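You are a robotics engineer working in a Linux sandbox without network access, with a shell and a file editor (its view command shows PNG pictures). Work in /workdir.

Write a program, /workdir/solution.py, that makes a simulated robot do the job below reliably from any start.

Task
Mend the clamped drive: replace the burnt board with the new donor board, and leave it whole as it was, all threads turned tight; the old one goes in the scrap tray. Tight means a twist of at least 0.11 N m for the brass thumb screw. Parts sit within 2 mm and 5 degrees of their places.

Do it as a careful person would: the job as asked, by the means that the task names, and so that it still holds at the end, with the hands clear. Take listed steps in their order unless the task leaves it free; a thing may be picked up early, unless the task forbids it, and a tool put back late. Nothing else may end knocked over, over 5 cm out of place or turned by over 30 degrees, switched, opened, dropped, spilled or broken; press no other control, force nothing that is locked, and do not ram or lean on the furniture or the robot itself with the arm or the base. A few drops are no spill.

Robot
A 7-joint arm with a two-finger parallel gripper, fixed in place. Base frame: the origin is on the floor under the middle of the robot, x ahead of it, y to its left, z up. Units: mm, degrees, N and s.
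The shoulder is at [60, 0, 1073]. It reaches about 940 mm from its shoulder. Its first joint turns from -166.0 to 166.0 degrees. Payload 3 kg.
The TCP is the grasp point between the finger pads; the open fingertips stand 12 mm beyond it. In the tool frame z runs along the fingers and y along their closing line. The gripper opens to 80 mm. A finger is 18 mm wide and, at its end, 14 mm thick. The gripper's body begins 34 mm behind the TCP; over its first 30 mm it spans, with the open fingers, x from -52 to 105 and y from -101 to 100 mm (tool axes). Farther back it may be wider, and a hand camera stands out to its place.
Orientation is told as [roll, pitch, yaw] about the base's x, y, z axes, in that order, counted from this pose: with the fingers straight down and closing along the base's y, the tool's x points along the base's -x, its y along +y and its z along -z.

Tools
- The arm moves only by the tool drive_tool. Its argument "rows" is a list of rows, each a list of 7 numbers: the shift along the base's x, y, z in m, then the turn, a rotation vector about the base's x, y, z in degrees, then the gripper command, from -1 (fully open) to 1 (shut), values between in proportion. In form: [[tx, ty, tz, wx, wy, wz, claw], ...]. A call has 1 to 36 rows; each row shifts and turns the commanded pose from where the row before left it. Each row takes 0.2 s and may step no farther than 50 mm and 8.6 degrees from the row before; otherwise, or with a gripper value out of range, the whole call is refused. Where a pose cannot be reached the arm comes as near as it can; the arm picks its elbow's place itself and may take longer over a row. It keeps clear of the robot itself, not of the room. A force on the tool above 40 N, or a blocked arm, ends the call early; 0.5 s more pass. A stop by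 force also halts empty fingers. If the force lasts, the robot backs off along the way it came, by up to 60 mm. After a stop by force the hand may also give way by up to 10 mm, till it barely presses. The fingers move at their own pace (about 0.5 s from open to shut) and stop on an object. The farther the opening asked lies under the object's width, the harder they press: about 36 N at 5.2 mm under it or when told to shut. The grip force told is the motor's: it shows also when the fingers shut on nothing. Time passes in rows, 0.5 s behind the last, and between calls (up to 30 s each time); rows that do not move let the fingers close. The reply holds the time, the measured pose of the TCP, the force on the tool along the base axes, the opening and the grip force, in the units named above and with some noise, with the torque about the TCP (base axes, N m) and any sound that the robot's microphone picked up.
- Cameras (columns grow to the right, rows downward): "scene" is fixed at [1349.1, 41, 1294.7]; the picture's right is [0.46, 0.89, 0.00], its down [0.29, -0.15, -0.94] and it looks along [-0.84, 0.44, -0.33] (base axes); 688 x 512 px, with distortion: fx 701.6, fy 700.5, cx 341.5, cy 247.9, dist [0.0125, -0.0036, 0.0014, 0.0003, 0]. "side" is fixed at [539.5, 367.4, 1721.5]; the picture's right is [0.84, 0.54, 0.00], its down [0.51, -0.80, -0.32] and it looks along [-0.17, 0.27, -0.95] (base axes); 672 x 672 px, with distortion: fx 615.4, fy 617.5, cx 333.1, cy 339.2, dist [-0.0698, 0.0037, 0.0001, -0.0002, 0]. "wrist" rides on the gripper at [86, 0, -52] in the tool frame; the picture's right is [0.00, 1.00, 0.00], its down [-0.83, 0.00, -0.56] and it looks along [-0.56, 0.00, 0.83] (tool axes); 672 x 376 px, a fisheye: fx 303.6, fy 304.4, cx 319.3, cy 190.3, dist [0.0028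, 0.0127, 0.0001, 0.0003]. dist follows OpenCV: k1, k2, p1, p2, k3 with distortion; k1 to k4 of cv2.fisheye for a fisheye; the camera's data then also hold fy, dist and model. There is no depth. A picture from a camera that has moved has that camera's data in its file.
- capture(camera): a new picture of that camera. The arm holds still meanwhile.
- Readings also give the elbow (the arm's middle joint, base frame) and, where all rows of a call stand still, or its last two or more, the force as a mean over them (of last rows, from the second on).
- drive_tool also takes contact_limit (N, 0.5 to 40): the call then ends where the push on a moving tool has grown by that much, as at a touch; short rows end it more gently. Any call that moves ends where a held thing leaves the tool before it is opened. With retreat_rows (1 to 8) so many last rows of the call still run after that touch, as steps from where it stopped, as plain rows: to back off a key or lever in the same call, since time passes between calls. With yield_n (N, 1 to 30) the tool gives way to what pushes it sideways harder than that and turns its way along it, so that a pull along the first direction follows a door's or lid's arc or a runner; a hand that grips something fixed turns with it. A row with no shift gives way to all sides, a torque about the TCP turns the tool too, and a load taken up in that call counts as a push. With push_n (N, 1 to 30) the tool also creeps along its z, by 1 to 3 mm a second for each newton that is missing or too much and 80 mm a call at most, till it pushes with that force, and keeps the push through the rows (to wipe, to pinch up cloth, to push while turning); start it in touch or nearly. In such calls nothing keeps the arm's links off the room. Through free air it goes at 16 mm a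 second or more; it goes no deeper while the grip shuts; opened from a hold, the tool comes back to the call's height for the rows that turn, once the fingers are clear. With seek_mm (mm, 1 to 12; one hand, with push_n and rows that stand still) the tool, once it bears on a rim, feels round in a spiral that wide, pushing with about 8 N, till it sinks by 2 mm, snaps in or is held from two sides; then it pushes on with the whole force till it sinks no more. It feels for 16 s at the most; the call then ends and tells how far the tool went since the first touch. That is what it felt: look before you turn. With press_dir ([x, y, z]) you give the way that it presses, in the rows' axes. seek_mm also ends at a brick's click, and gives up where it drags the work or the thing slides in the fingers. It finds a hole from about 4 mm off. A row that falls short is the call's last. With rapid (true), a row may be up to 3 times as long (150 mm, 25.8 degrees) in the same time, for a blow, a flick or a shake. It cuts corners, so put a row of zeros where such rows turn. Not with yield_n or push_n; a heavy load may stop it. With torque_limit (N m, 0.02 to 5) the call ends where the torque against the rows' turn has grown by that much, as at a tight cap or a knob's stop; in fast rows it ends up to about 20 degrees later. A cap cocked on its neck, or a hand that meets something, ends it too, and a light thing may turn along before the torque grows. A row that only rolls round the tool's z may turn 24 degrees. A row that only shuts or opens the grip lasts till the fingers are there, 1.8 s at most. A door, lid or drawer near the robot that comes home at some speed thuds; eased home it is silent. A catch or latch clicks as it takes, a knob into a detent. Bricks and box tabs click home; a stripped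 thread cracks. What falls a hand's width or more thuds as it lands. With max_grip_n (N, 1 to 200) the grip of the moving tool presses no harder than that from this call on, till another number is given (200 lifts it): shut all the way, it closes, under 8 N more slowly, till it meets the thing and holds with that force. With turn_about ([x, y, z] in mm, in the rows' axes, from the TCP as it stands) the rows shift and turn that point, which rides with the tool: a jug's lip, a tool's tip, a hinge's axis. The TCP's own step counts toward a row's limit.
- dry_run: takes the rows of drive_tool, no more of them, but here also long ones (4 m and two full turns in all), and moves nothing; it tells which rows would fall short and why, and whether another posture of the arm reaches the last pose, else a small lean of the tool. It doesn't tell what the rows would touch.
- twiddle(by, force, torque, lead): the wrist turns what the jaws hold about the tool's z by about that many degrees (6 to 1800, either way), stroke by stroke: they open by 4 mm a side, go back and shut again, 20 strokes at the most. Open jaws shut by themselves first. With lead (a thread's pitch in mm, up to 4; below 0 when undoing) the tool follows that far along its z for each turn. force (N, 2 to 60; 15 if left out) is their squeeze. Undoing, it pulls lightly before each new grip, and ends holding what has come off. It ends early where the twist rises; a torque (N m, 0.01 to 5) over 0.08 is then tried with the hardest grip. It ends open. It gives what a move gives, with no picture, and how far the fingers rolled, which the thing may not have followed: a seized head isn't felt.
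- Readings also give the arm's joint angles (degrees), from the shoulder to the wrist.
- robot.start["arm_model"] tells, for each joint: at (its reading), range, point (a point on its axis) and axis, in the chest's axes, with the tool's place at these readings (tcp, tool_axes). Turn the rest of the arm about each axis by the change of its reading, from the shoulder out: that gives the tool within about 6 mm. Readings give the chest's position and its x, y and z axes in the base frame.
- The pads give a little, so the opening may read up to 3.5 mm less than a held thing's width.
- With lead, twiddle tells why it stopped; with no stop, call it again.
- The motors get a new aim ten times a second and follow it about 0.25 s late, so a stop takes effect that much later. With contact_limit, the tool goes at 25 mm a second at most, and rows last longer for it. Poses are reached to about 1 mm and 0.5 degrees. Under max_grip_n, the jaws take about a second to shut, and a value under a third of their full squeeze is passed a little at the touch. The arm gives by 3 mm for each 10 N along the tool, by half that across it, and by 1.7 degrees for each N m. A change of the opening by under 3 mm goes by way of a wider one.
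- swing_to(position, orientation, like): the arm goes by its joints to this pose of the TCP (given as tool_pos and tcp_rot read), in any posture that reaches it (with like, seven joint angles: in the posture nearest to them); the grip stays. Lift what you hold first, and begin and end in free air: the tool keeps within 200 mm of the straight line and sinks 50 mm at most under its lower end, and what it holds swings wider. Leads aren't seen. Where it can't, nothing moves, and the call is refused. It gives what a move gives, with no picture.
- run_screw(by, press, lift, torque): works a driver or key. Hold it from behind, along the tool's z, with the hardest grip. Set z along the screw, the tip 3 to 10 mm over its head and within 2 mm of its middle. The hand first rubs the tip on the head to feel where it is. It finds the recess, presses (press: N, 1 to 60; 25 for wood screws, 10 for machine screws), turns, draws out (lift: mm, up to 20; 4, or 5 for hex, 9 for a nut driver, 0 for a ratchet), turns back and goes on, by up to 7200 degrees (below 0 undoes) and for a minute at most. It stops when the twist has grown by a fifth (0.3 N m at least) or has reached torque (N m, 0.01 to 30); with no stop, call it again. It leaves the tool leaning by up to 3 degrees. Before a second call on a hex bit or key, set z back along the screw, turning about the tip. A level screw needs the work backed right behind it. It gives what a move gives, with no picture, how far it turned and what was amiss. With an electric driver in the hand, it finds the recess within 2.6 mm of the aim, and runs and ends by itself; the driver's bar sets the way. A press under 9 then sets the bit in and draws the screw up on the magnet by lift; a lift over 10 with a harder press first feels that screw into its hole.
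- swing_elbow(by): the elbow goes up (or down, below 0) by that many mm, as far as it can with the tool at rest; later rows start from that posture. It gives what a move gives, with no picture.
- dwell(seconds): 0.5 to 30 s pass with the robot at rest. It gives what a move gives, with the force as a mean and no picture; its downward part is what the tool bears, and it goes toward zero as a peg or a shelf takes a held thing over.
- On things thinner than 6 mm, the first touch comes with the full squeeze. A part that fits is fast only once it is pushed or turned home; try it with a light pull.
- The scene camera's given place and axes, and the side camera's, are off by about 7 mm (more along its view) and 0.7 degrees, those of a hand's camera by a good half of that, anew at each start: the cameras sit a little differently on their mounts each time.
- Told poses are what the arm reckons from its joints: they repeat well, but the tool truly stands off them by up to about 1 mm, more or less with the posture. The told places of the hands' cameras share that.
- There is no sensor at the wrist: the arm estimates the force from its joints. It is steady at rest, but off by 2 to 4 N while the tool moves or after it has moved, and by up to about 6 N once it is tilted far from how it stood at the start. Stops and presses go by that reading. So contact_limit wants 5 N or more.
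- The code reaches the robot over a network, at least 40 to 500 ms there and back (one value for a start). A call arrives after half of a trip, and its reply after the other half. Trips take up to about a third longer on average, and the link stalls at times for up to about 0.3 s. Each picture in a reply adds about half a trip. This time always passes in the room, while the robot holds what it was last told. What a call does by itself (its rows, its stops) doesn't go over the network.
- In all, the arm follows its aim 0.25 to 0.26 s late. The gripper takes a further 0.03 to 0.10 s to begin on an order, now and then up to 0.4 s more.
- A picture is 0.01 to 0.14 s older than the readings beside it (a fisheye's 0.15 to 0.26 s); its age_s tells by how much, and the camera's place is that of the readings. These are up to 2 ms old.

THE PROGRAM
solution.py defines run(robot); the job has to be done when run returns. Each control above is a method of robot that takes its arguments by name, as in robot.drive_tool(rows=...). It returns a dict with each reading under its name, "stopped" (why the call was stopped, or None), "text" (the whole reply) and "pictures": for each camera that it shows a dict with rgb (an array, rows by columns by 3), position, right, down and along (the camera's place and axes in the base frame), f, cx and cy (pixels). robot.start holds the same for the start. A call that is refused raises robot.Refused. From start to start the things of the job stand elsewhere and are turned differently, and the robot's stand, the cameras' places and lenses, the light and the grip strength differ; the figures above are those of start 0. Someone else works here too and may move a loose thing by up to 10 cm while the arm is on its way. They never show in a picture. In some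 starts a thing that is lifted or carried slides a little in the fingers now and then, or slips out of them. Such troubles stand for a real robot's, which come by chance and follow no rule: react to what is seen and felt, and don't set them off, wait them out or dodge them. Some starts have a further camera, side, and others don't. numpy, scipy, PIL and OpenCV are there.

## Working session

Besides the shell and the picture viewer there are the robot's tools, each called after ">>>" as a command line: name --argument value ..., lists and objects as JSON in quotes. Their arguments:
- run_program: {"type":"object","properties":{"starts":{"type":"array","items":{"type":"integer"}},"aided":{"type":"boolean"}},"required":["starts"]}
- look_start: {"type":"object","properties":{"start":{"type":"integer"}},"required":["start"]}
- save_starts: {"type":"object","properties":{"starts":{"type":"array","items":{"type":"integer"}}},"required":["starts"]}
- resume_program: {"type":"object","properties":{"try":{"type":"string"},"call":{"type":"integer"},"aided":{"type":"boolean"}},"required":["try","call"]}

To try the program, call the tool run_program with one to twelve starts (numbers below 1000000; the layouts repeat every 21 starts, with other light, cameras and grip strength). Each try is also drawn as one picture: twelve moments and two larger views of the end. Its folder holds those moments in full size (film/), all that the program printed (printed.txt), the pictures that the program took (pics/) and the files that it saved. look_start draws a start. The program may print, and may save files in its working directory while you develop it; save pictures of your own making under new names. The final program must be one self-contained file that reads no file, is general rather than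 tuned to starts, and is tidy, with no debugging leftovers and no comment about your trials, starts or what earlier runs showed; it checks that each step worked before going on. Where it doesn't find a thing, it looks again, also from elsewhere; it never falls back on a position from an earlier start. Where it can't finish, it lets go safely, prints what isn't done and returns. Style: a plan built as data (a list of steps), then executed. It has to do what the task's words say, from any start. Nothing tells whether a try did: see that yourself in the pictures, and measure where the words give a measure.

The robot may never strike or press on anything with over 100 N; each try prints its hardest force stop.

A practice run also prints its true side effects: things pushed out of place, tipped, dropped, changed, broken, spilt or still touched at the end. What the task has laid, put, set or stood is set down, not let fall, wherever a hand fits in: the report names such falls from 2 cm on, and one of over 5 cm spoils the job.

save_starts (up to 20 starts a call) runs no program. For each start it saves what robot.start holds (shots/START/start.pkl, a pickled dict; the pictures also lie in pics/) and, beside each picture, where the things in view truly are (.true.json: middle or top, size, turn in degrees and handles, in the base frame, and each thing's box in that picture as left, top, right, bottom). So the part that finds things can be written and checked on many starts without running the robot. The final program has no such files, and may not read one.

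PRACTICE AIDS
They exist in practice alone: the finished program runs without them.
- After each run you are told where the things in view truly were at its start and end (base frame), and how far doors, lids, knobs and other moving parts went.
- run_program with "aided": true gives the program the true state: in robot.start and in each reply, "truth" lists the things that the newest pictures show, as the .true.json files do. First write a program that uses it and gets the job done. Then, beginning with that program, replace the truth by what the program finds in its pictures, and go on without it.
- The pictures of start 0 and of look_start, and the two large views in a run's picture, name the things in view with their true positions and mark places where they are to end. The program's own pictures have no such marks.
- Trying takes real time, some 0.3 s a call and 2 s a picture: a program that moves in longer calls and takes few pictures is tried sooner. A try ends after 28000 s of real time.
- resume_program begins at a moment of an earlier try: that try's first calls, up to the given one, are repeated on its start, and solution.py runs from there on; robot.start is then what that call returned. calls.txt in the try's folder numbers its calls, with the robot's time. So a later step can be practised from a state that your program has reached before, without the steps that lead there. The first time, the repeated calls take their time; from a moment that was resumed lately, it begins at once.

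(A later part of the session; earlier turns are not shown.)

>>> run_program --starts '[7,10,12,14,15,16,17,18,19,0,3,8]' --aided true

```text
start 7: the program ran to its end; ended at 525 s after 192 calls; force stops 0; side effects: none; picture: runs/015_start7/film.png
truly, at the start (base frame, mm): donor board middle [195.0, 606.0, 770.0], turned -15.0 degrees; brass thumb screw middle [397.0, 633.0, 795.0], turned 0.0 degrees; burnt board middle [395.0, 635.0, 790.0], turned 0.0 degrees; scrap tray top [527.0, 540.0, 756.0], turned 0.0 degrees; blue corner bumper middle [-120.0, 500.0, 758.0], turned 95.0 degrees; blue corner bumper middle [-170.0, 506.0, 758.0], turned -84.0 degrees; blue corner bumper middle [-70.0, 506.0, 758.0], turned 4.0 degrees; lower case half middle [-145.0, 620.0, 758.0], turned 0.0 degrees; ribbed case lid middle [5.0, 635.0, 758.0], turned 12.0 degrees; green bridge board middle [-292.0, 615.0, 770.0], turned 0.0 degrees; parts board middle [-293.0, 635.0, 761.0], turned 0.0 degrees; small bare drive middle [-293.0, 685.0, 770.0], turned 0.0 degrees; board rest middle [195.0, 606.0, 759.0], turned -15.0 degrees; leaflet middle [-145.0, 934.0, 883.0], turned 0.0 degrees; head stack middle [-473.0, 525.0, 773.0], turned 0.0 degrees
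truly, at the end (base frame, mm): donor board middle [395.0, 635.0, 790.0], turned 0.0 degrees; brass thumb screw middle [397.0, 633.0, 795.0], turned -30.0 degrees; burnt board middle [526.0, 540.0, 760.0], turned 0.0 degrees; scrap tray top [527.0, 540.0, 756.0], turned 0.0 degrees; screw rest middle [330.0, 490.0, 759.0], turned 0.0 degrees; scrap tray middle [527.0, 540.0, 763.0], turned 0.0 degrees; board rest middle [195.0, 606.0, 759.0], turned -15.0 degrees; yellow cloth middle [683.0, 565.0, 768.0], its own corners [[764.0, 545.0, 757.0], [705.0, 510.0, 751.0], [618.0, 481.0, 757.0], [687.0, 695.0, 751.0]], 35% lying open
Trying to tighten the thumb screw: the arm stopped in row 2: the torque grew by the amount asked; the commanded pose is now the measured one.
Trying to tighten the thumb screw: the arm stopped in row 29: the torque grew by the amount asked; the commanded pose is now the measured one.
Trying to tighten the thumb screw: the arm stopped in row 30: the torque grew by the amount asked; the commanded pose is now the measured one.
Not done: tighten the thumb screw.

start 10: the program ran to its end; ended at 267 s after 97 calls; force stops 0; side effects: none; picture: runs/015_start10/film.png
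truly, at the start (base frame, mm): donor board middle [242.0, 519.0, 770.0], turned -9.0 degrees; brass thumb screw middle [447.0, 633.0, 795.0], turned 0.0 degrees; burnt board middle [445.0, 635.0, 790.0], turned 0.0 degrees; scrap tray top [577.0, 540.0, 756.0], turned 0.0 degrees; blue corner bumper middle [-20.0, 506.0, 758.0], turned 4.0 degrees; blue corner bumper middle [-70.0, 500.0, 758.0], turned 95.0 degrees; blue corner bumper middle [-120.0, 506.0, 758.0], turned -84.0 degrees; ribbed case lid middle [55.0, 635.0, 758.0], turned 12.0 degrees; lower case half middle [-95.0, 620.0, 758.0], turned 0.0 degrees; board rest middle [242.0, 519.0, 759.0], turned -9.0 degrees; green bridge board middle [-242.0, 615.0, 770.0], turned 0.0 degrees; parts board middle [-243.0, 635.0, 761.0], turned 0.0 degrees; small bare drive middle [-243.0, 685.0, 770.0], turned 0.0 degrees
truly, at the end (base frame, mm): donor board middle [242.0, 519.0, 770.0], turned -9.0 degrees; brass thumb screw middle [380.0, 491.0, 773.0], turned -1.0 degrees; burnt board middle [427.0, 638.0, 790.0], turned 25.0 degrees; scrap tray top [577.0, 540.0, 756.0], turned 0.0 degrees; screw rest middle [380.0, 490.0, 759.0], turned 0.0 degrees; scrap tray middle [577.0, 540.0, 763.0], turned 0.0 degrees; board rest middle [242.0, 519.0, 759.0], turned -9.0 degrees; yellow cloth middle [733.0, 564.0, 768.0], its own corners [[815.0, 545.0, 757.0], [756.0, 509.0, 751.0], [668.0, 481.0, 757.0], [737.0, 695.0, 751.0]], 35% lying open; leaflet middle [368.0, 933.0, 883.0], turned 3.0 degrees
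Trying to lay the burnt board in the scrap tray: it slipped out of the fingers.
Trying to lay the burnt board in the scrap tray: the arm stopped in row 2: the held thing left the tool; the commanded pose is now the measured one.
Trying to lay the burnt board in the scrap tray: the fingers can't get down beside the burnt board.
Trying to lay the burnt board in the scrap tray: the fingers can't get down beside the burnt board.
Trying to lay the burnt board in the scrap tray: the fingers can't get down beside the burnt board.
Trying to lay the burnt board in the scrap tray: the fingers can't get down beside the burnt board.
Not done: lay the burnt board in the scrap tray; seat the donor board on the drive; turn the thumb screw in; tighten the thumb screw.

start 12: the program ran to its end; ended at 571 s after 205 calls; force stops 0; side effects: none; picture: runs/015_start12/film.png
truly, at the start (base frame, mm): donor board middle [170.0, 609.0, 770.0], turned 2.0 degrees; brass thumb screw middle [397.0, 683.0, 795.0], turned 0.0 degrees; burnt board middle [395.0, 685.0, 790.0], turned 0.0 degrees; scrap tray top [527.0, 590.0, 756.0], turned 0.0 degrees; screw rest middle [330.0, 540.0, 759.0], turned 0.0 degrees; scrap tray middle [527.0, 590.0, 763.0], turned 0.0 degrees; board rest middle [170.0, 609.0, 759.0], turned 2.0 degrees
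truly, at the end (base frame, mm): donor board middle [395.0, 685.0, 790.0], turned 0.0 degrees; brass thumb screw middle [397.0, 683.0, 795.0], turned -42.0 degrees; burnt board middle [527.0, 589.0, 760.0], turned 0.0 degrees; scrap tray top [526.0, 590.0, 756.0], turned 0.0 degrees; screw rest middle [330.0, 540.0, 759.0], turned 0.0 degrees; scrap tray middle [526.0, 590.0, 763.0], turned 0.0 degrees; board rest middle [170.0, 609.0, 759.0], turned 2.0 degrees; yellow cloth middle [683.0, 615.0, 768.0], its own corners [[764.0, 595.0, 757.0], [705.0, 560.0, 751.0], [618.0, 531.0, 757.0], [687.0, 745.0, 751.0]], 35% lying open
Trying to turn the thumb screw in: the screw's thread hasn't caught.
Trying to turn the thumb screw in: it slipped out of the fingers.
Trying to tighten the thumb screw: the arm stopped in row 2: the torque grew by the amount asked; the commanded pose is now the measured one.
Trying to tighten the thumb screw: the arm stopped in row 2: the torque grew by the amount asked; the commanded pose is now the measured one.
Trying to tighten the thumb screw: the arm stopped in row 3: the torque grew by the amount asked; the commanded pose is now the measured one.
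Not done: tighten the thumb screw.

start 14: the program ran to its end; ended at 335 s after 164 calls; force stops 0; side effects: none; picture: runs/015_start14/film.png
truly, at the start (base frame, mm): donor board middle [146.0, 691.0, 770.0], turned -2.0 degrees; brass thumb screw middle [347.0, 683.0, 795.0], turned 0.0 degrees; burnt board middle [345.0, 685.0, 790.0], turned 0.0 degrees; scrap tray top [477.0, 590.0, 756.0], turned 0.0 degrees; screw rest middle [280.0, 540.0, 759.0], turned 0.0 degrees; scrap tray middle [477.0, 590.0, 763.0], turned 0.0 degrees; board rest middle [146.0, 691.0, 759.0], turned -2.0 degrees
truly, at the end (base frame, mm): donor board middle [146.0, 691.0, 770.0], turned -2.0 degrees; brass thumb screw middle [337.0, 578.0, 764.0], turned 35.0 degrees; burnt board middle [345.0, 685.0, 790.0], turned 0.0 degrees; scrap tray top [477.0, 590.0, 756.0], turned 0.0 degrees; screw rest middle [280.0, 540.0, 759.0], turned 0.0 degrees; scrap tray middle [477.0, 590.0, 763.0], turned 0.0 degrees; board rest middle [146.0, 691.0, 759.0], turned -2.0 degrees; yellow cloth middle [633.0, 614.0, 768.0], its own corners [[715.0, 595.0, 757.0], [656.0, 559.0, 751.0], [568.0, 531.0, 757.0], [637.0, 745.0, 751.0]], 35% lying open; leaflet middle [308.0, 979.0, 883.0], turned 0.0 degrees
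Trying to undo the thumb screw and stand it in its rest: it slipped out of the fingers.
Trying to undo the thumb screw and stand it in its rest: the thumb screw is not to be seen.
Trying to undo the thumb screw and stand it in its rest: the thumb screw is not to be seen.
Trying to undo the thumb screw and stand it in its rest: the thumb screw is not to be seen.
Trying to undo the thumb screw and stand it in its rest: the thumb screw is not to be seen.
Trying to undo the thumb screw and stand it in its rest: the thumb screw is not to be seen.
Not done: undo the thumb screw and stand it in its rest; lay the burnt board in the scrap tray; seat the donor board on the drive; turn the thumb screw in; tighten the thumb screw.

start 15: the program ran to its end; ended at 535 s after 205 calls; force stops 0; side effects: none; picture: runs/015_start15/film.png
truly, at the start (base frame, mm): donor board middle [271.0, 442.0, 770.0], turned -9.0 degrees; brass thumb screw middle [447.0, 583.0, 795.0], turned 0.0 degrees; burnt board middle [445.0, 585.0, 790.0], turned 0.0 degrees; scrap tray top [577.0, 490.0, 756.0], turned 0.0 degrees
truly, at the end (base frame, mm): donor board middle [445.0, 585.0, 790.0], turned 0.0 degrees; brass thumb screw middle [447.0, 583.0, 795.0], turned -30.0 degrees; burnt board middle [576.0, 490.0, 760.0], turned 0.0 degrees; scrap tray top [577.0, 490.0, 756.0], turned 0.0 degrees; screw rest middle [380.0, 440.0, 759.0], turned 0.0 degrees; scrap tray middle [577.0, 490.0, 763.0], turned 0.0 degrees; board rest middle [271.0, 442.0, 759.0], turned -9.0 degrees; yellow cloth middle [733.0, 515.0, 768.0], its own corners [[814.0, 495.0, 757.0], [755.0, 460.0, 751.0], [668.0, 431.0, 757.0], [737.0, 645.0, 751.0]], 35% lying open; leaflet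 middle [393.0, 888.0, 883.0], turned 3.0 degrees
Trying to undo the thumb screw and stand it in its rest: it slipped out of the fingers.
Trying to tighten the thumb screw: the arm stopped in row 2: the torque grew by the amount asked; the commanded pose is now the measured one.
Trying to tighten the thumb screw: the arm stopped in row 6: the torque grew by the amount asked; the commanded pose is now the measured one.
Trying to tighten the thumb screw: the arm stopped in row 6: the torque grew by the amount asked; the commanded pose is now the measured one.
Not done: tighten the thumb screw.

start 16: the program ran to its end; ended at 530 s after 191 calls; force stops 0; side effects: none; picture: runs/015_start16/film.png
truly, at the start (base frame, mm): donor board middle [285.0, 599.0, 770.0], turned 16.0 degrees; brass thumb screw middle [497.0, 633.0, 795.0], turned 0.0 degrees; burnt board middle [495.0, 635.0, 790.0], turned 0.0 degrees; scrap tray top [627.0, 540.0, 756.0], turned 0.0 degrees; blue corner bumper middle [30.0, 506.0, 758.0], turned 4.0 degrees; blue corner bumper middle [-20.0, 500.0, 758.0], turned 95.0 degrees; blue corner bumper middle [-70.0, 506.0, 758.0], turned -84.0 degrees; ribbed case lid middle [105.0, 635.0, 758.0], turned 12.0 degrees; board rest middle [285.0, 599.0, 759.0], turned 16.0 degrees; lower case half middle [-45.0, 620.0, 758.0], turned 0.0 degrees; screw rest middle [430.0, 490.0, 759.0], turned 0.0 degrees
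truly, at the end (base frame, mm): donor board middle [495.0, 635.0, 790.0], turned 0.0 degrees; brass thumb screw middle [497.0, 633.0, 795.0], turned -16.0 degrees; burnt board middle [628.0, 540.0, 760.0], turned 0.0 degrees; scrap tray top [627.0, 541.0, 756.0], turned 0.0 degrees; screw rest middle [430.0, 490.0, 759.0], turned 0.0 degrees; scrap tray middle [627.0, 541.0, 763.0], turned 0.0 degrees; board rest middle [285.0, 599.0, 759.0], turned 16.0 degrees; yellow cloth middle [783.0, 565.0, 768.0], its own corners [[864.0, 545.0, 757.0], [805.0, 510.0, 751.0], [718.0, 481.0, 757.0], [787.0, 695.0, 751.0]], 35% lying open; leaflet middle [450.0, 937.0, 883.0], turned 1.0 degrees
Trying to tighten the thumb screw: the arm stopped in row 17: the torque grew by the amount asked; the commanded pose is now the measured one.
Trying to tighten the thumb screw: the arm stopped in row 18: the torque grew by the amount asked; the commanded pose is now the measured one.
Trying to tighten the thumb screw: the arm stopped in row 3: the torque grew by the amount asked; the commanded pose is now the measured one.
Not done: tighten the thumb screw.

start 17: the program ran to its end; ended at 511 s after 169 calls; force stops 0; side effects: none; picture: runs/015_start17/film.png
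truly, at the start (base frame, mm): donor board middle [313.0, 498.0, 770.0], turned -2.0 degrees; brass thumb screw middle [497.0, 633.0, 795.0], turned 0.0 degrees; burnt board middle [495.0, 635.0, 790.0], turned 0.0 degrees; scrap tray top [627.0, 540.0, 756.0], turned 0.0 degrees; blue corner bumper middle [30.0, 506.0, 758.0], turned 4.0 degrees; blue corner bumper middle [-20.0, 500.0, 758.0], turned 95.0 degrees; ribbed case lid middle [105.0, 635.0, 758.0], turned 12.0 degrees; board rest middle [313.0, 498.0, 759.0], turned -2.0 degrees; blue corner bumper middle [-70.0, 506.0, 758.0], turned -84.0 degrees; lower case half middle [-45.0, 620.0, 758.0], turned 0.0 degrees; screw rest middle [430.0, 490.0, 759.0], turned 0.0 degrees
truly, at the end (base frame, mm): donor board middle [495.0, 635.0, 790.0], turned 0.0 degrees; brass thumb screw middle [497.0, 633.0, 795.0], turned 13.0 degrees; burnt board middle [627.0, 540.0, 760.0], turned 0.0 degrees; scrap tray top [627.0, 541.0, 756.0], turned 0.0 degrees; screw rest middle [430.0, 490.0, 759.0], turned 0.0 degrees; scrap tray middle [627.0, 541.0, 763.0], turned 0.0 degrees; board rest middle [313.0, 498.0, 759.0], turned -2.0 degrees; leaflet middle [459.0, 934.0, 883.0], turned 2.0 degrees; yellow cloth middle [783.0, 565.0, 768.0], its own corners [[864.0, 545.0, 757.0], [805.0, 510.0, 751.0], [718.0, 481.0, 757.0], [787.0, 695.0, 751.0]], 35% lying open; ribbed case lid middle [105.0, 635.0, 758.0], turned 12.0 degrees
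Trying to tighten the thumb screw: the arm stopped in row 11: the torque grew by the amount asked; the commanded pose is now the measured one.
Trying to tighten the thumb screw: the arm stopped in row 23: the torque grew by the amount asked; the commanded pose is now the measured one.
Trying to tighten the thumb screw: it slipped out of the fingers.
Trying to take the hand away: the arm stopped in row 1: the held thing left the tool; the commanded pose is now the measured one.
Not done: tighten the thumb screw.

start 18: the program ran to its end; ended at 479 s after 173 calls; force stops 0; side effects: none; picture: runs/015_start18/film.png
truly, at the start (base frame, mm): donor board middle [292.0, 510.0, 770.0], turned -18.0 degrees; brass thumb screw middle [497.0, 633.0, 795.0], turned 0.0 degrees; burnt board middle [495.0, 635.0, 790.0], turned 0.0 degrees; scrap tray top [627.0, 540.0, 756.0], turned 0.0 degrees; screw rest middle [430.0, 490.0, 759.0], turned 0.0 degrees; board rest middle [292.0, 510.0, 759.0], turned -18.0 degrees; scrap tray middle [627.0, 540.0, 763.0], turned 0.0 degrees; ribbed case lid middle [105.0, 635.0, 758.0], turned 12.0 degrees; blue corner bumper middle [30.0, 506.0, 758.0], turned 4.0 degrees
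truly, at the end (base frame, mm): donor board middle [495.0, 635.0, 790.0], turned 0.0 degrees; brass thumb screw middle [497.0, 633.0, 795.0], turned -33.0 degrees; burnt board middle [627.0, 540.0, 760.0], turned 0.0 degrees; scrap tray top [627.0, 540.0, 756.0], turned 0.0 degrees; screw rest middle [430.0, 490.0, 759.0], turned 0.0 degrees; scrap tray middle [627.0, 540.0, 763.0], turned 0.0 degrees; board rest middle [292.0, 510.0, 759.0], turned -18.0 degrees; yellow cloth middle [783.0, 564.0, 768.0], its own corners [[865.0, 545.0, 757.0], [806.0, 509.0, 751.0], [718.0, 481.0, 757.0], [787.0, 695.0, 751.0]], 35% lying open
Trying to tighten the thumb screw: the arm stopped in row 3: the torque grew by the amount asked; the commanded pose is now the measured one.
Trying to tighten the thumb screw: it slipped out of the fingers.
Trying to tighten the thumb screw: the fingers shut to 0 mm on a thing of 18 mm.
Not done: tighten the thumb screw.

start 19: the program ran to its end; ended at 514 s after 200 calls; force stops 0; side effects: none; picture: runs/015_start19/film.png
truly, at the start (base frame, mm): donor board middle [317.0, 508.0, 770.0], turned -25.0 degrees; brass thumb screw middle [497.0, 633.0, 795.0], turned 0.0 degrees; burnt board middle [495.0, 635.0, 790.0], turned 0.0 degrees; scrap tray top [627.0, 540.0, 756.0], turned 0.0 degrees; screw rest middle [430.0, 490.0, 759.0], turned 0.0 degrees; board rest middle [317.0, 508.0, 759.0], turned -25.0 degrees
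truly, at the end (base frame, mm): donor board middle [495.0, 635.0, 790.0], turned 0.0 degrees; brass thumb screw middle [497.0, 633.0, 795.0], turned -27.0 degrees; burnt board middle [628.0, 540.0, 760.0], turned 0.0 degrees; scrap tray top [628.0, 540.0, 756.0], turned 0.0 degrees; screw rest middle [430.0, 490.0, 759.0], turned 0.0 degrees; scrap tray middle [628.0, 540.0, 763.0], turned 0.0 degrees; board rest middle [317.0, 508.0, 759.0], turned -25.0 degrees; yellow cloth middle [783.0, 564.0, 768.0], its own corners [[865.0, 545.0, 757.0], [806.0, 509.0, 751.0], [718.0, 481.0, 757.0], [787.0, 695.0, 751.0]], 35% lying open
Trying to turn the thumb screw in: the screw's thread hasn't caught.
Trying to turn the thumb screw in: it slipped out of the fingers.
Trying to tighten the thumb screw: the arm stopped in row 2: the torque grew by the amount asked; the commanded pose is now the measured one.
Trying to tighten the thumb screw: the arm stopped in row 3: the torque grew by the amount asked; the commanded pose is now the measured one.
Trying to tighten the thumb screw: the arm stopped in row 7: the torque grew by the amount asked; the commanded pose is now the measured one.
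Not done: tighten the thumb screw.

start 0: the program ran to its end; ended at 541 s after 194 calls; force stops 0; side effects: none; picture: runs/015_start0/film.png
truly, at the start (base frame, mm): donor board middle [203.0, 577.0, 770.0], turned -8.0 degrees; brass thumb screw middle [397.0, 633.0, 795.0], turned 0.0 degrees; burnt board middle [395.0, 635.0, 790.0], turned 0.0 degrees; scrap tray top [527.0, 540.0, 756.0], turned 0.0 degrees; screw rest middle [330.0, 490.0, 759.0], turned 0.0 degrees; board rest middle [203.0, 577.0, 759.0], turned -8.0 degrees; scrap tray middle [527.0, 540.0, 763.0], turned 0.0 degrees
truly, at the end (base frame, mm): donor board middle [395.0, 635.0, 790.0], turned 0.0 degrees; brass thumb screw middle [397.0, 633.0, 795.0], turned -18.0 degrees; burnt board middle [527.0, 540.0, 760.0], turned 0.0 degrees; scrap tray top [527.0, 540.0, 756.0], turned 0.0 degrees; screw rest middle [330.0, 490.0, 759.0], turned 0.0 degrees; scrap tray middle [527.0, 540.0, 763.0], turned 0.0 degrees; board rest middle [203.0, 577.0, 759.0], turned -8.0 degrees; yellow cloth middle [683.0, 564.0, 768.0], its own corners [[765.0, 545.0, 757.0], [706.0, 509.0, 751.0], [618.0, 481.0, 757.0], [687.0, 695.0, 751.0]], 35% lying open
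Trying to tighten the thumb screw: the arm stopped in row 3: the torque grew by the amount asked; the commanded pose is now the measured one.
Trying to tighten the thumb screw: the arm stopped in row 10: the torque grew by the amount asked; the commanded pose is now the measured one.
Trying to tighten the thumb screw: the arm stopped in row 25: the torque grew by the amount asked; the commanded pose is now the measured one.
Not done: tighten the thumb screw.

start 3: the program ran to its end; ended at 525 s after 202 calls; force stops 0; side effects: none; picture: runs/015_start3/film.png
truly, at the start (base frame, mm): donor board middle [243.0, 624.0, 770.0], turned -15.0 degrees; brass thumb screw middle [447.0, 683.0, 795.0], turned 0.0 degrees; burnt board middle [445.0, 685.0, 790.0], turned 0.0 degrees; scrap tray top [577.0, 590.0, 756.0], turned 0.0 degrees; blue corner bumper middle [-70.0, 550.0, 758.0], turned 95.0 degrees; blue corner bumper middle [-20.0, 556.0, 758.0], turned 4.0 degrees; blue corner bumper middle [-120.0, 556.0, 758.0], turned -84.0 degrees; lower case half middle [-95.0, 670.0, 758.0], turned 0.0 degrees; ribbed case lid middle [55.0, 685.0, 758.0], turned 12.0 degrees; green bridge board middle [-242.0, 665.0, 770.0], turned 0.0 degrees; parts board middle [-243.0, 685.0, 761.0], turned 0.0 degrees; small bare drive middle [-243.0, 735.0, 770.0], turned 0.0 degrees; board rest middle [243.0, 624.0, 759.0], turned -15.0 degrees
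truly, at the end (base frame, mm): donor board middle [445.0, 685.0, 790.0], turned 0.0 degrees; brass thumb screw middle [447.0, 683.0, 795.0], turned -23.0 degrees; burnt board middle [576.0, 589.0, 760.0], turned 0.0 degrees; scrap tray top [577.0, 590.0, 756.0], turned 0.0 degrees; screw rest middle [380.0, 540.0, 759.0], turned 0.0 degrees; scrap tray middle [577.0, 590.0, 763.0], turned 0.0 degrees; board rest middle [243.0, 624.0, 759.0], turned -15.0 degrees; yellow cloth middle [733.0, 614.0, 768.0], its own corners [[815.0, 595.0, 757.0], [756.0, 559.0, 751.0], [668.0, 531.0, 757.0], [737.0, 745.0, 751.0]], 35% lying open
Trying to turn the thumb screw in: the screw's thread hasn't caught.
Trying to turn the thumb screw in: it slipped out of the fingers.
Trying to tighten the thumb screw: the arm stopped in row 5: the torque grew by the amount asked; the commanded pose is now the measured one.
Trying to tighten the thumb screw: the arm stopped in row 4: the torque grew by the amount asked; the commanded pose is now the measured one.
Trying to tighten the thumb screw: the arm stopped in row 8: the torque grew by the amount asked; the commanded pose is now the measured one.
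Not done: tighten the thumb screw.

start 8: the program ran to its end; ended at 492 s after 192 calls; force stops 0; side effects: none; picture: runs/015_start8/film.png
truly, at the start (base frame, mm): donor board middle [206.0, 565.0, 770.0], turned 29.0 degrees; brass thumb screw middle [397.0, 633.0, 795.0], turned 0.0 degrees; burnt board middle [395.0, 635.0, 790.0], turned 0.0 degrees; scrap tray top [527.0, 540.0, 756.0], turned 0.0 degrees; blue corner bumper middle [-70.0, 506.0, 758.0], turned 4.0 degrees; blue corner bumper middle [-120.0, 500.0, 758.0], turned 95.0 degrees; blue corner bumper middle [-170.0, 506.0, 758.0], turned -84.0 degrees; ribbed case lid middle [5.0, 635.0, 758.0], turned 12.0 degrees; lower case half middle [-145.0, 620.0, 758.0], turned 0.0 degrees; board rest middle [206.0, 565.0, 759.0], turned 29.0 degrees; green bridge board middle [-292.0, 615.0, 770.0], turned 0.0 degrees; parts board middle [-293.0, 635.0, 761.0], turned 0.0 degrees
truly, at the end (base frame, mm): donor board middle [395.0, 635.0, 790.0], turned 0.0 degrees; brass thumb screw middle [397.0, 633.0, 795.0], turned -26.0 degrees; burnt board middle [526.0, 539.0, 760.0], turned 0.0 degrees; scrap tray top [527.0, 541.0, 756.0], turned 0.0 degrees; screw rest middle [330.0, 490.0, 759.0], turned 0.0 degrees; scrap tray middle [527.0, 541.0, 763.0], turned 0.0 degrees; board rest middle [206.0, 565.0, 759.0], turned 29.0 degrees; yellow cloth middle [683.0, 565.0, 768.0], its own corners [[764.0, 545.0, 757.0], [705.0, 510.0, 751.0], [618.0, 481.0, 757.0], [687.0, 695.0, 751.0]], 35% lying open
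Trying to tighten the thumb screw: the arm stopped in row 13: the torque grew by the amount asked; the commanded pose is now the measured one.
Trying to tighten the thumb screw: the arm stopped in row 5: the torque grew by the amount asked; the commanded pose is now the measured one.
Trying to tighten the thumb screw: the arm stopped in row 5: the torque grew by the amount asked; the commanded pose is now the measured one.
Not done: tighten the thumb screw.
```

```bash
cd /workdir/runs; grep -h "TWIST\|GRIPF" 015_start{7,12,17,18,0}/log.txt | head -30; echo; awk '/===== tighten/{f=1} f' 015_start17/log.txt | cut -c1-190; awk '/===== tighten/{f=1} f' 015_start18/log.txt | cut -c1-190
```

```text
GRIPF 46.7
TWIST gripped 0.004 sd 0.034 [0.05, 0.12, 0.24]
GRIPF 46.1
TWIST gripped 0.030 sd 0.018 [0.02, 0.05, 0.04]
GRIPF 46.7
TWIST gripped 0.134 sd 0.012 [0.14, 0.15, 0.16]
GRIPF 38.8
TWIST gripped 0.044 sd 0.100 [0.04, 0.08, -0.05]
GRIPF 39.0
TWIST gripped 0.019 sd 0.057 [0.06, 0.17, 0.12]
GRIPF 39.0
TWIST gripped 0.054 sd 0.074 [0.09, 0.09, 0.18]
GRIPF 50.0
TWIST gripped 0.034 sd 0.048 [0.03, 0.1, 0.05]
GRIPF 50.1
TWIST gripped -0.148 sd 0.029 [-0.24, -0.22, -0.18]
GRIPF 39.9
TWIST gripped -0.071 sd 0.075 [-0.09, -0.15, 0.02]
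GRIPF 40.0
TWIST gripped -0.162 sd 0.107 [-0.28, -0.21, -0.28]
GRIPF 36.0
TWIST gripped -0.044 sd 0.067 [0.04, -0.09, -0.02]
GRIPF 35.9
TWIST gripped -0.024 sd 0.071 [-0.12, -0.04, -0.1]
GRIPF 36.4
TWIST gripped 0.038 sd 0.014 [0.03, -0.01, 0.01]

===== tighten the thumb screw
119 drive move t409 [496.4, 631.6, 823.2] [0.3, 0.3, 139.8] g 33.6 F [-0.9, -0.5, 0.7] Mz 0.06  
120 drive move t410 [496.8, 632.9, 808.2] [0.1, -0.4, 139.7] g 33.6 F [-1.0, -0.4, -0.3] Mz 0.07  
121 drive grip t413 [496.8, 632.9, 808.3] [0.1, -0.4, 139.7] g 16.6 F [-1.2, -3.0, 0.4] Mz 0.12  
GRIPF 50.0
TWIST gripped 0.034 sd 0.048 [0.03, 0.1, 0.05]
122 drive move t451 [496.4, 633.3, 808.3] [0.1, -0.4, 130.8] g 16.8 F [-0.4, 0.2, -1.5] Mz 0.0 stopped in row 11: the torque grew by the amount asked; the commanded  
PRINT Trying to tighten the thumb screw: the arm stopped in row 11: the torque grew by the amount asked; the commanded pose is now the measured one.
123 drive move t452 [496.5, 633.2, 810.1] [0.4, -0.2, 140.0] g 16.6 F [5.3, 12.6, -23.3] Mz -0.09  
124 drive move t454 [496.4, 633.2, 810.3] [-0.2, 0.0, 139.7] g 16.6 F [6.0, 15.6, -21.7] Mz -0.07  
125 drive grip t456 [496.4, 633.2, 810.3] [-0.2, 0.0, 139.7] g 16.6 F [6.0, 15.9, -21.9] Mz -0.09  
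GRIPF 50.1
TWIST gripped -0.148 sd 0.029 [-0.24, -0.22, -0.18]
126 drive move t497 [496.9, 632.8, 814.8] [-0.1, 0.3, 109.9] g 16.3 F [3.6, 6.8, -14.9] Mz -0.05  
LIMIT False None
127 drive move t504 [496.9, 632.3, 816.1] [-0.1, 0.3, 88.4] g 16.3 F [-4.9, -5.2, -7.5] Mz 0.02 stopped in row 23: the torque grew by the amount asked; the commanded  
PRINT Trying to tighten the thumb screw: the arm stopped in row 23: the torque grew by the amount asked; the commanded pose is now the measured one.
128 drive move t506 [497.1, 632.4, 816.4] [0.2, 0.3, 139.7] g 15.8 F [0.2, 1.3, -22.4] Mz -0.1  
129 drive move t508 [497.3, 632.6, 816.4] [-0.2, -0.3, 139.6] g 16.3 F [-4.1, -8.3, -8.2] Mz -0.14  
130 drive grip t510 [498.5, 636.8, 827.2] [-1.0, -0.4, 139.5] g 0.0 F [0.2, 1.2, 1.8] Mz -0.11  
PRINT Trying to tighten the thumb screw: it slipped out of the fingers.
131 drive move<travel<travel<withdraw t511 [496.9, 634.5, 819.1] [-0.4, -0.4, 139.5] g 0.0 F [-0.2, 1.6, -0.8] Mz 0.04 stopped in row 1: the held thing left the tool; the commanded pose is  
PRINT Trying to take the hand away: the arm stopped in row 1: the held thing left the tool; the commanded pose is now the measured one.
PRINT Not done: tighten the thumb screw.
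===== tighten the thumb screw
120 drive move t385 [497.2, 633.4, 823.8] [0.1, 0.0, 139.8] g 33.6 F [-0.8, -0.3, 0.3] Mz 0.02  
121 drive move t387 [497.5, 633.4, 809.0] [0.1, 0.0, 139.7] g 33.6 F [-0.5, -1.2, 0.4] Mz 0.05  
122 drive grip t389 [497.2, 633.0, 809.0] [0.1, 0.0, 139.7] g 16.8 F [-2.0, -4.3, 0.7] Mz -0.07  
GRIPF 39.9
TWIST gripped -0.071 sd 0.075 [-0.09, -0.15, 0.02]
123 drive move t422 [497.2, 633.0, 809.0] [0.1, -0.1, 138.7] g 16.8 F [-1.8, -5.6, 1.5] Mz 0.01 stopped in row 3: the torque grew by the amount asked; the commanded p 
PRINT Trying to tighten the thumb screw: the arm stopped in row 3: the torque grew by the amount asked; the commanded pose is now the measured one.
124 drive move t422 [497.2, 633.0, 809.6] [0.5, 0.0, 139.8] g 16.8 F [6.0, 5.8, -23.1] Mz 0.02  
125 drive move t424 [497.2, 633.0, 809.8] [0.0, 0.1, 139.9] g 16.6 F [4.6, 6.6, -20.7] Mz -0.03  
126 drive grip t426 [497.2, 633.0, 809.9] [0.0, 0.1, 139.9] g 16.6 F [5.7, 7.5, -21.2] Mz 0.0  
GRIPF 40.0
TWIST gripped -0.162 sd 0.107 [-0.28, -0.21, -0.28]
127 drive move t465 [496.9, 633.3, 815.5] [-0.5, 0.2, 109.9] g 16.6 F [-0.7, -2.0, -18.9] Mz -0.09  
LIMIT False None
128 drive move t467 [500.2, 637.2, 833.5] [-0.9, -0.7, 102.4] g 0.0 F [-0.6, -1.4, -0.7] Mz -0.05 stopped in row 10: the held thing left the tool; the commanded pose is 
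PRINT Trying to tighten the thumb screw: it slipped out of the fingers.
129 drive move t469 [497.2, 632.8, 823.1] [0.0, 0.1, 140.1] g 0.0 F [-0.4, -0.4, -0.5] Mz -0.07  
130 drive move t471 [497.2, 632.9, 819.0] [-0.1, 0.1, 139.6] g 0.0 F [-4.6, -8.6, 16.9] Mz -0.05  
131 drive grip t473 [497.4, 632.9, 819.0] [-0.1, 0.1, 139.6] g 0.0 F [-3.5, -9.9, 17.5] Mz -0.02  
132 drive open<grip t475 [497.1, 632.7, 819.0] [0.0, 0.1, 139.5] g 26.0 F [-1.0, -0.9, 0.0] Mz -0.07  
PRINT Trying to tighten the thumb screw: the fingers shut to 0 mm on a thing of 18 mm.
133 drive move<ready<withdraw t476 [496.8, 633.7, 822.3] [0.0, 0.1, 139.5] g 26.0 F [0.5, -1.2, -1.9] Mz -0.25  
134 drive move<travel<travel<withdraw t477 [496.9, 633.5, 832.0] [0.0, 0.1, 139.5] g 26.0 F [0.0, 0.3, -1.8] Mz -0.28  
135 drive move<travel<travel<withdraw t479 [494.4, 540.5, 1028.1] [-0.2, -0.1, 89.7] g 26.0 F [-0.4, -0.2, 0.4] Mz -0.05  
PRINT Not done: tighten the thumb screw.
```

```bash
cd /workdir/runs; for s in 14 15; do echo == $s; awk '/===== undo/{f=1} f' 015_start$s/log.txt | head -24| cut -c1-190; done; echo == 10;  awk '/===== lay/{f=1} f' 015_start10/log.txt | head -48| cut -c1-190
```

```text
== 14
===== undo the thumb screw and stand it in its rest
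 18 drive open<ready<screw_height<park_screw t29 [345.9, 684.8, 834.5] [0.2, 0.0, 89.9] g 34.0 F [0.9, -1.8, -0.2] Mz 0.02  
 19 drive move<travel<screw_height<park_screw t30 [347.2, 683.1, 828.5] [0.3, 0.0, 90.4] g 34.0 F [1.2, -1.3, 1.2] Mz 0.1  
 20 LOOK look<screw_height<park_screw
      MARK_DRIVE [ 0.29 -0.14 -0.  ]
      SCREW_HEIGHT -0.33113788186881266 true [347.0, 683.0, 795.0] y0 t0
 21 drive move<twiddle<undo_screw<park_screw t32 [347.1, 682.2, 808.7] [-0.2, 0.2, 90.4] g 34.0 F [-0.9, -2.6, 0.7] Mz -0.03  
 22 twidd twiddle<twiddle<undo_screw<park_screw t82 [347.2, 683.6, 809.9] [0.0, 0.7, -90.0] g 27.7 F [1.6, -0.6, -0.3] Mz 0.01  -720.0
 23 drive move<twiddle<undo_screw<park_screw t83 [347.3, 682.7, 809.8] [0.1, 0.0, -90.0] g 27.7 F [-0.5, -1.7, 0.4] Mz 0.06  
 24 twidd twiddle<twiddle<undo_screw<park_screw t142 [347.2, 682.5, 811.7] [0.3, 0.4, -90.0] g 27.7 F [0.3, -1.4, 0.4] Mz 0.06  -720.0
 25 drive move<twiddle<undo_screw<park_screw t143 [347.1, 682.6, 811.6] [0.0, 0.0, -90.0] g 27.7 F [-0.3, 0.3, 0.0] Mz 0.03  
 26 twidd twiddle<twiddle<undo_screw<park_screw t160 [347.3, 682.8, 816.7] [0.0, -0.1, -80.2] g 16.7 F [-0.3, -0.1, -0.7] Mz 0.01 it has come off its thread and is still held -190.0
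 27 drive grip<undo_screw<park_screw t162 [347.3, 682.8, 816.6] [0.0, -0.1, -80.2] g 16.7 F [-0.7, -0.8, -0.1] Mz 0.0  
 28 drive move<travel<travel<bring<park_screw t163 [347.1, 683.0, 822.6] [0.0, 0.0, -80.2] g 16.7 F [1.5, -0.4, 0.2] Mz 0.03  
 29 drive move<travel<travel<bring<park_screw t168 [292.9, 572.2, 822.5] [0.1, -0.5, 130.7] g 0.0 F [0.6, -1.0, -0.3] Mz 0.0 stopped in row 21: the held thing left the tool; the commanded po
PRINT Trying to undo the thumb screw and stand it in its rest: it slipped out of the fingers.
 30 drive move<ready<screw_height<park_screw t169 [293.9, 571.7, 832.1] [0.1, -0.4, 130.8] g 0.0 F [0.4, -2.6, -1.3] Mz -0.07  
 31 drive open<ready<screw_height<park_screw t170 [293.8, 571.8, 832.1] [0.1, -0.4, 130.8] g 34.0 F [0.7, -1.8, -0.8] Mz -0.04  
 32 drive move<travel<travel<screw_height<park_screw t172 [346.7, 682.9, 831.7] [0.2, 0.1, 90.2] g 34.0 F [2.0, -0.9, 0.9] Mz -0.01  
 33 drive move<travel<travel<screw_height<park_screw t174 [348.1, 682.7, 830.0] [0.2, 0.0, 89.8] g 34.0 F [1.4, -0.7, 1.5] Mz 0.03  
 34 LOOK look<screw_height<park_screw
      MARK_DRIVE [ 0.21 -0.33 -0.  ]
      SCREW_HEIGHT None true [337.0, 578.0, 764.0] y35 t180
 35 drive open<ready<take_screw<park_screw t175 [348.0, 682.7, 830.0] [0.2, 0.0, 89.8] g 34.0 F [0.9, -0.9, 0.4] Mz 0.04  
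== 15
===== undo the thumb screw and stand it in its rest
 18 drive open<ready<screw_height<park_screw t30 [444.1, 585.1, 834.1] [-0.1, 0.0, 90.3] g 33.8 F [0.6, -0.5, 0.4] Mz -0.03  
 19 drive move<travel<screw_height<park_screw t31 [447.3, 583.0, 829.7] [-0.1, 0.0, 90.3] g 33.8 F [0.4, -1.2, 0.6] Mz 0.04  
 20 LOOK look<screw_height<park_screw
      MARK_DRIVE [-0.07 -0.08 -0.  ]
      SCREW_HEIGHT None true [447.0, 583.0, 795.0] y0 t0
 21 drive open<ready<take_screw<park_screw t32 [447.2, 583.1, 829.8] [-0.1, 0.0, 90.3] g 33.8 F [0.6, -0.4, 0.2] Mz 0.06  
 22 drive move<travel<approach<take_screw<park_screw t33 [446.9, 583.6, 857.6] [-0.1, 0.0, 90.3] g 33.8 F [-0.3, 0.0, 0.4] Mz 0.03  
 23 LOOK look<approach<take_screw<park_screw
      SEES thumb screw True q0.75 [447.   583.18 795.3 ] y90.2 t0.0 true [447.0, 583.0, 795.0] y0 t0 0.1s
 24 drive move<travel<approach<take_screw<park_screw t35 [446.7, 583.0, 828.8] [-0.1, 0.0, 89.8] g 33.8 F [0.3, -0.3, 0.0] Mz 0.08  
 25 LOOK look<approach<take_screw<park_screw
      SEES thumb screw True q0.79 [447.05 582.88 795.3 ] y90.2 t0.0 true [447.0, 583.0, 795.0] y0 t0 0.1s
 26 drive move<take_screw<park_screw t36 [447.1, 583.1, 819.5] [0.4, -0.1, 90.3] g 33.8 F [-0.5, -0.6, -0.2] Mz 0.1  
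 27 drive move<take_screw<park_screw t38 [447.0, 582.8, 809.1] [-0.1, 0.0, 90.3] g 33.8 F [0.9, 0.1, 0.2] Mz 0.19  
 28 drive grip<take<take_screw<park_screw t40 [446.6, 582.8, 809.2] [-0.1, 0.0, 90.3] g 16.7 F [-1.1, 1.2, 0.2] Mz 0.2  
 29 drive move<take<take_screw<park_screw t42 [446.6, 582.8, 809.2] [0.0, 0.1, 90.3] g 16.7 F [3.0, 6.8, -16.4] Mz 0.3  
 30 drive move<travel<travel<bring<park_screw t43 [447.9, 583.4, 832.9] [-0.1, 0.0, 90.3] g 0.0 F [-0.7, 0.0, -0.5] Mz -0.01 stopped in row 2: the held thing left the tool; the commanded pos
PRINT Trying to undo the thumb screw and stand it in its rest: it slipped out of the fingers.
 31 drive open<ready<screw_height<park_screw t45 [447.9, 583.3, 833.0] [-0.1, 0.0, 90.3] g 33.8 F [-0.3, 0.7, -1.3] Mz 0.12  
 32 drive move<travel<screw_height<park_screw t46 [446.9, 583.5, 829.7] [-0.1, 0.0, 90.3] g 33.8 F [-0.3, -0.2, -0.4] Mz 0.12  
 33 LOOK look<screw_height<park_screw
      MARK_DRIVE [-0.03  0.01 -0.  ]
      SCREW_HEIGHT -0.1227796658946545 true [447.0, 583.0, 795.0] y0 t0
== 10
===== lay the burnt board in the scrap tray
 44 drive open<ready<take_board<scrap_board t192 [379.3, 490.5, 827.4] [-0.2, 0.2, 89.2] g 61.8 F [1.9, -1.2, 0.9] Mz 0.03  
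 45 drive move<travel<travel<approach<take_board<scrap_board t194 [379.4, 490.4, 830.5] [-0.2, 0.2, 89.2] g 61.8 F [0.9, -0.3, 0.3] Mz 0.0  
 46 drive move<travel<travel<approach<take_board<scrap_board t196 [443.9, 633.7, 877.0] [0.3, 0.1, 89.7] g 61.8 F [1.1, -0.3, 0.4] Mz -0.05  
 47 LOOK look<approach<take_board<scrap_board
      SEES burnt board True q1.00 [443.5  635.23 789.32] y-0.4 t0.1 true [445.0, 635.0, 790.0] y0 t0 0.0s
 48 drive move<travel<approach<take_board<scrap_board t198 [443.3, 635.4, 836.8] [0.1, -0.4, 89.7] g 61.8 F [1.8, 0.7, 2.3] Mz 0.01  
 49 LOOK look<approach<take_board<scrap_board
      SEES burnt board True q1.00 [443.9  635.33 789.61] y-0.4 t0.4 true [445.0, 635.0, 790.0] y0 t0 0.0s
 50 drive move<take_board<scrap_board t200 [443.9, 635.1, 808.1] [0.1, -0.4, 89.7] g 61.8 F [1.6, 0.5, 1.2] Mz 0.04  
 51 drive move<feel<take_board<scrap_board t202 [444.0, 635.5, 794.2] [0.2, -0.1, 89.3] g 61.8 F [0.1, 0.5, 0.5] Mz 0.0  
 52 drive grip<take<take_board<scrap_board t205 [444.0, 635.4, 794.2] [0.2, 0.0, 89.3] g 49.2 F [-0.3, 1.6, 0.4] Mz -0.01  
 53 drive move<take<take_board<scrap_board t208 [449.8, 635.1, 804.0] [-0.1, -0.4, 89.7] g 17.0 F [12.8, 0.5, 3.1] Mz 0.44  
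PRINT Trying to lay the burnt board in the scrap tray: it slipped out of the fingers.
 54 drive move<ready<take_board<scrap_board t209 [442.7, 635.4, 829.0] [0.3, 0.0, 89.3] g 0.0 F [2.4, -1.8, 1.6] Mz -0.03 stopped in row 2: the held thing left the tool; the commanded pose i
PRINT Trying to lay the burnt board in the scrap tray: the arm stopped in row 2: the held thing left the tool; the commanded pose is now the measured one.
 55 drive open<ready<take_board<scrap_board t211 [442.9, 635.4, 829.2] [0.3, 0.0, 89.3] g 62.0 F [1.2, -1.9, 1.6] Mz -0.06  
 56 drive move<travel<approach<take_board<scrap_board t212 [443.8, 633.4, 876.8] [0.3, -0.1, 89.3] g 62.0 F [0.8, -2.0, 1.1] Mz 0.11  
 57 LOOK look<approach<take_board<scrap_board
      SEES burnt board True q1.00 [425.57 639.4  789.79] y24.9 t0.5 true [427.0, 638.0, 790.0] y25 t0 0.2s
 58 drive move<travel<travel<approach<take_board<scrap_board t215 [426.0, 638.2, 876.7] [-0.3, 0.2, 115.2] g 62.0 F [3.2, -1.5, 0.5] Mz -0.11  
 59 LOOK look<approach<take_board<scrap_board
      SEES burnt board True q1.00 [425.33 639.17 789.62] y24.9 t0.3 true [427.0, 638.0, 790.0] y25 t0 0.0s
 60 drive move<travel<approach<take_board<scrap_board t217 [425.8, 639.0, 837.0] [0.2, -0.2, 115.1] g 62.0 F [0.0, -1.0, -1.5] Mz -0.1  
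 61 LOOK look<approach<take_board<scrap_board
      SEES burnt board True q1.00 [425.5  639.17 789.44] y24.8 t0.4 true [427.0, 638.0, 790.0] y25 t0 0.0s
 62 drive move<take_board<scrap_board t219 [425.7, 638.9, 808.0] [0.2, -0.1, 114.6] g 62.0 F [1.3, -0.1, 0.0] Mz -0.06  
 63 drive move<feel<take_board<scrap_board t221 [425.7, 639.1, 802.3] [0.1, -0.1, 114.6] g 62.0 F [0.2, -3.1, 2.9] Mz 0.0 stopped in row 5: the force on the tool changed by as much as was as
 64 drive move<feel<take_board<scrap_board t222 [425.7, 639.1, 802.2] [-0.1, -0.2, 114.5] g 62.0 F [0.8, -2.8, 1.8] Mz -0.01 stopped in row 4: the force on the tool changed by as much as was
 65 drive move<back_off<take_board<scrap_board t224 [425.3, 639.7, 810.3] [0.6, -0.1, 115.0] g 62.0 F [1.5, 0.7, 0.3] Mz 0.02  
PRINT Trying to lay the burnt board in the scrap tray: the fingers can't get down beside the burnt board.
 66 drive move<ready<take_board<scrap_board t225 [425.8, 639.0, 830.7] [0.6, -0.1, 115.1] g 62.0 F [2.5, -2.1, 1.5] Mz -0.11  
 67 drive open<ready<take_board<scrap_board t227 [425.8, 638.9, 830.8] [0.6, -0.1, 115.0] g 62.0 F [2.2, -2.2, 1.3] Mz -0.1  
 68 drive move<travel<approach<take_board<scrap_board t228 [426.3, 637.7, 876.4] [0.0, -0.2, 114.7] g 62.0 F [0.5, -1.1, -1.1] Mz -0.05  
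 69 LOOK look<approach<take_board<scrap_board
      SEES burnt board True q1.00 [425.4  638.88 789.29] y24.9 t0.2 true [427.0, 638.0, 790.0] y25 t0 0.0s
 70 drive move<travel<approach<take_board<scrap_board t230 [425.1, 638.9, 836.9] [0.0, -0.2, 114.7] g 62.0 F [3.1, -0.5, 0.4] Mz 0.06  
 71 LOOK look<approach<take_board<scrap_board
      SEES burnt board True q1.00 [425.59 639.08 789.44] y24.9 t0.5 true [427.0, 638.0, 790.0] y25 t0 0.0s
 72 drive move<take_board<scrap_board t232 [425.5, 639.8, 807.8] [0.3, 0.2, 115.2] g 62.0 F [3.1, -1.6, 0.4] Mz 0.05  
 73 drive move<feel<take_board<scrap_board t234 [426.0, 639.2, 802.6] [0.6, -0.2, 115.2] g 62.0 F [1.8, 0.6, 0.7] Mz 0.06 stopped in row 6: the force on the tool changed by as much as was as
 74 drive move<feel<take_board<scrap_board t236 [425.8, 639.1, 802.4] [0.2, -0.3, 114.7] g 62.0 F [2.6, -1.1, 2.0] Mz 0.06 stopped in row 4: the force on the tool changed by as much as was a
 75 drive move<back_off<take_board<scrap_board t237 [425.2, 638.8, 810.4] [0.2, -0.3, 114.7] g 62.0 F [1.8, -0.7, 1.5] Mz -0.07  
PRINT Trying to lay the burnt board in the scrap tray: the fingers can't get down beside the burnt board.
 76 drive move<ready<take_board<scrap_board t238 [425.9, 638.6, 831.1] [0.2, -0.3, 114.7] g 62.0 F [1.1, -1.8, 2.1] Mz -0.11  
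 77 drive open<ready<take_board<scrap_board t240 [425.8, 638.6, 831.1] [0.2, -0.3, 114.7] g 62.0 F [1.7, -2.4, 1.2] Mz -0.12  
 78 drive move<travel<approach<take_board<scrap_board t241 [426.1, 637.6, 876.4] [0.4, 0.1, 115.2] g 62.0 F [2.4, 0.5, 0.7] Mz 0.0  
 79 LOOK look<approach<take_board<scrap_board
```

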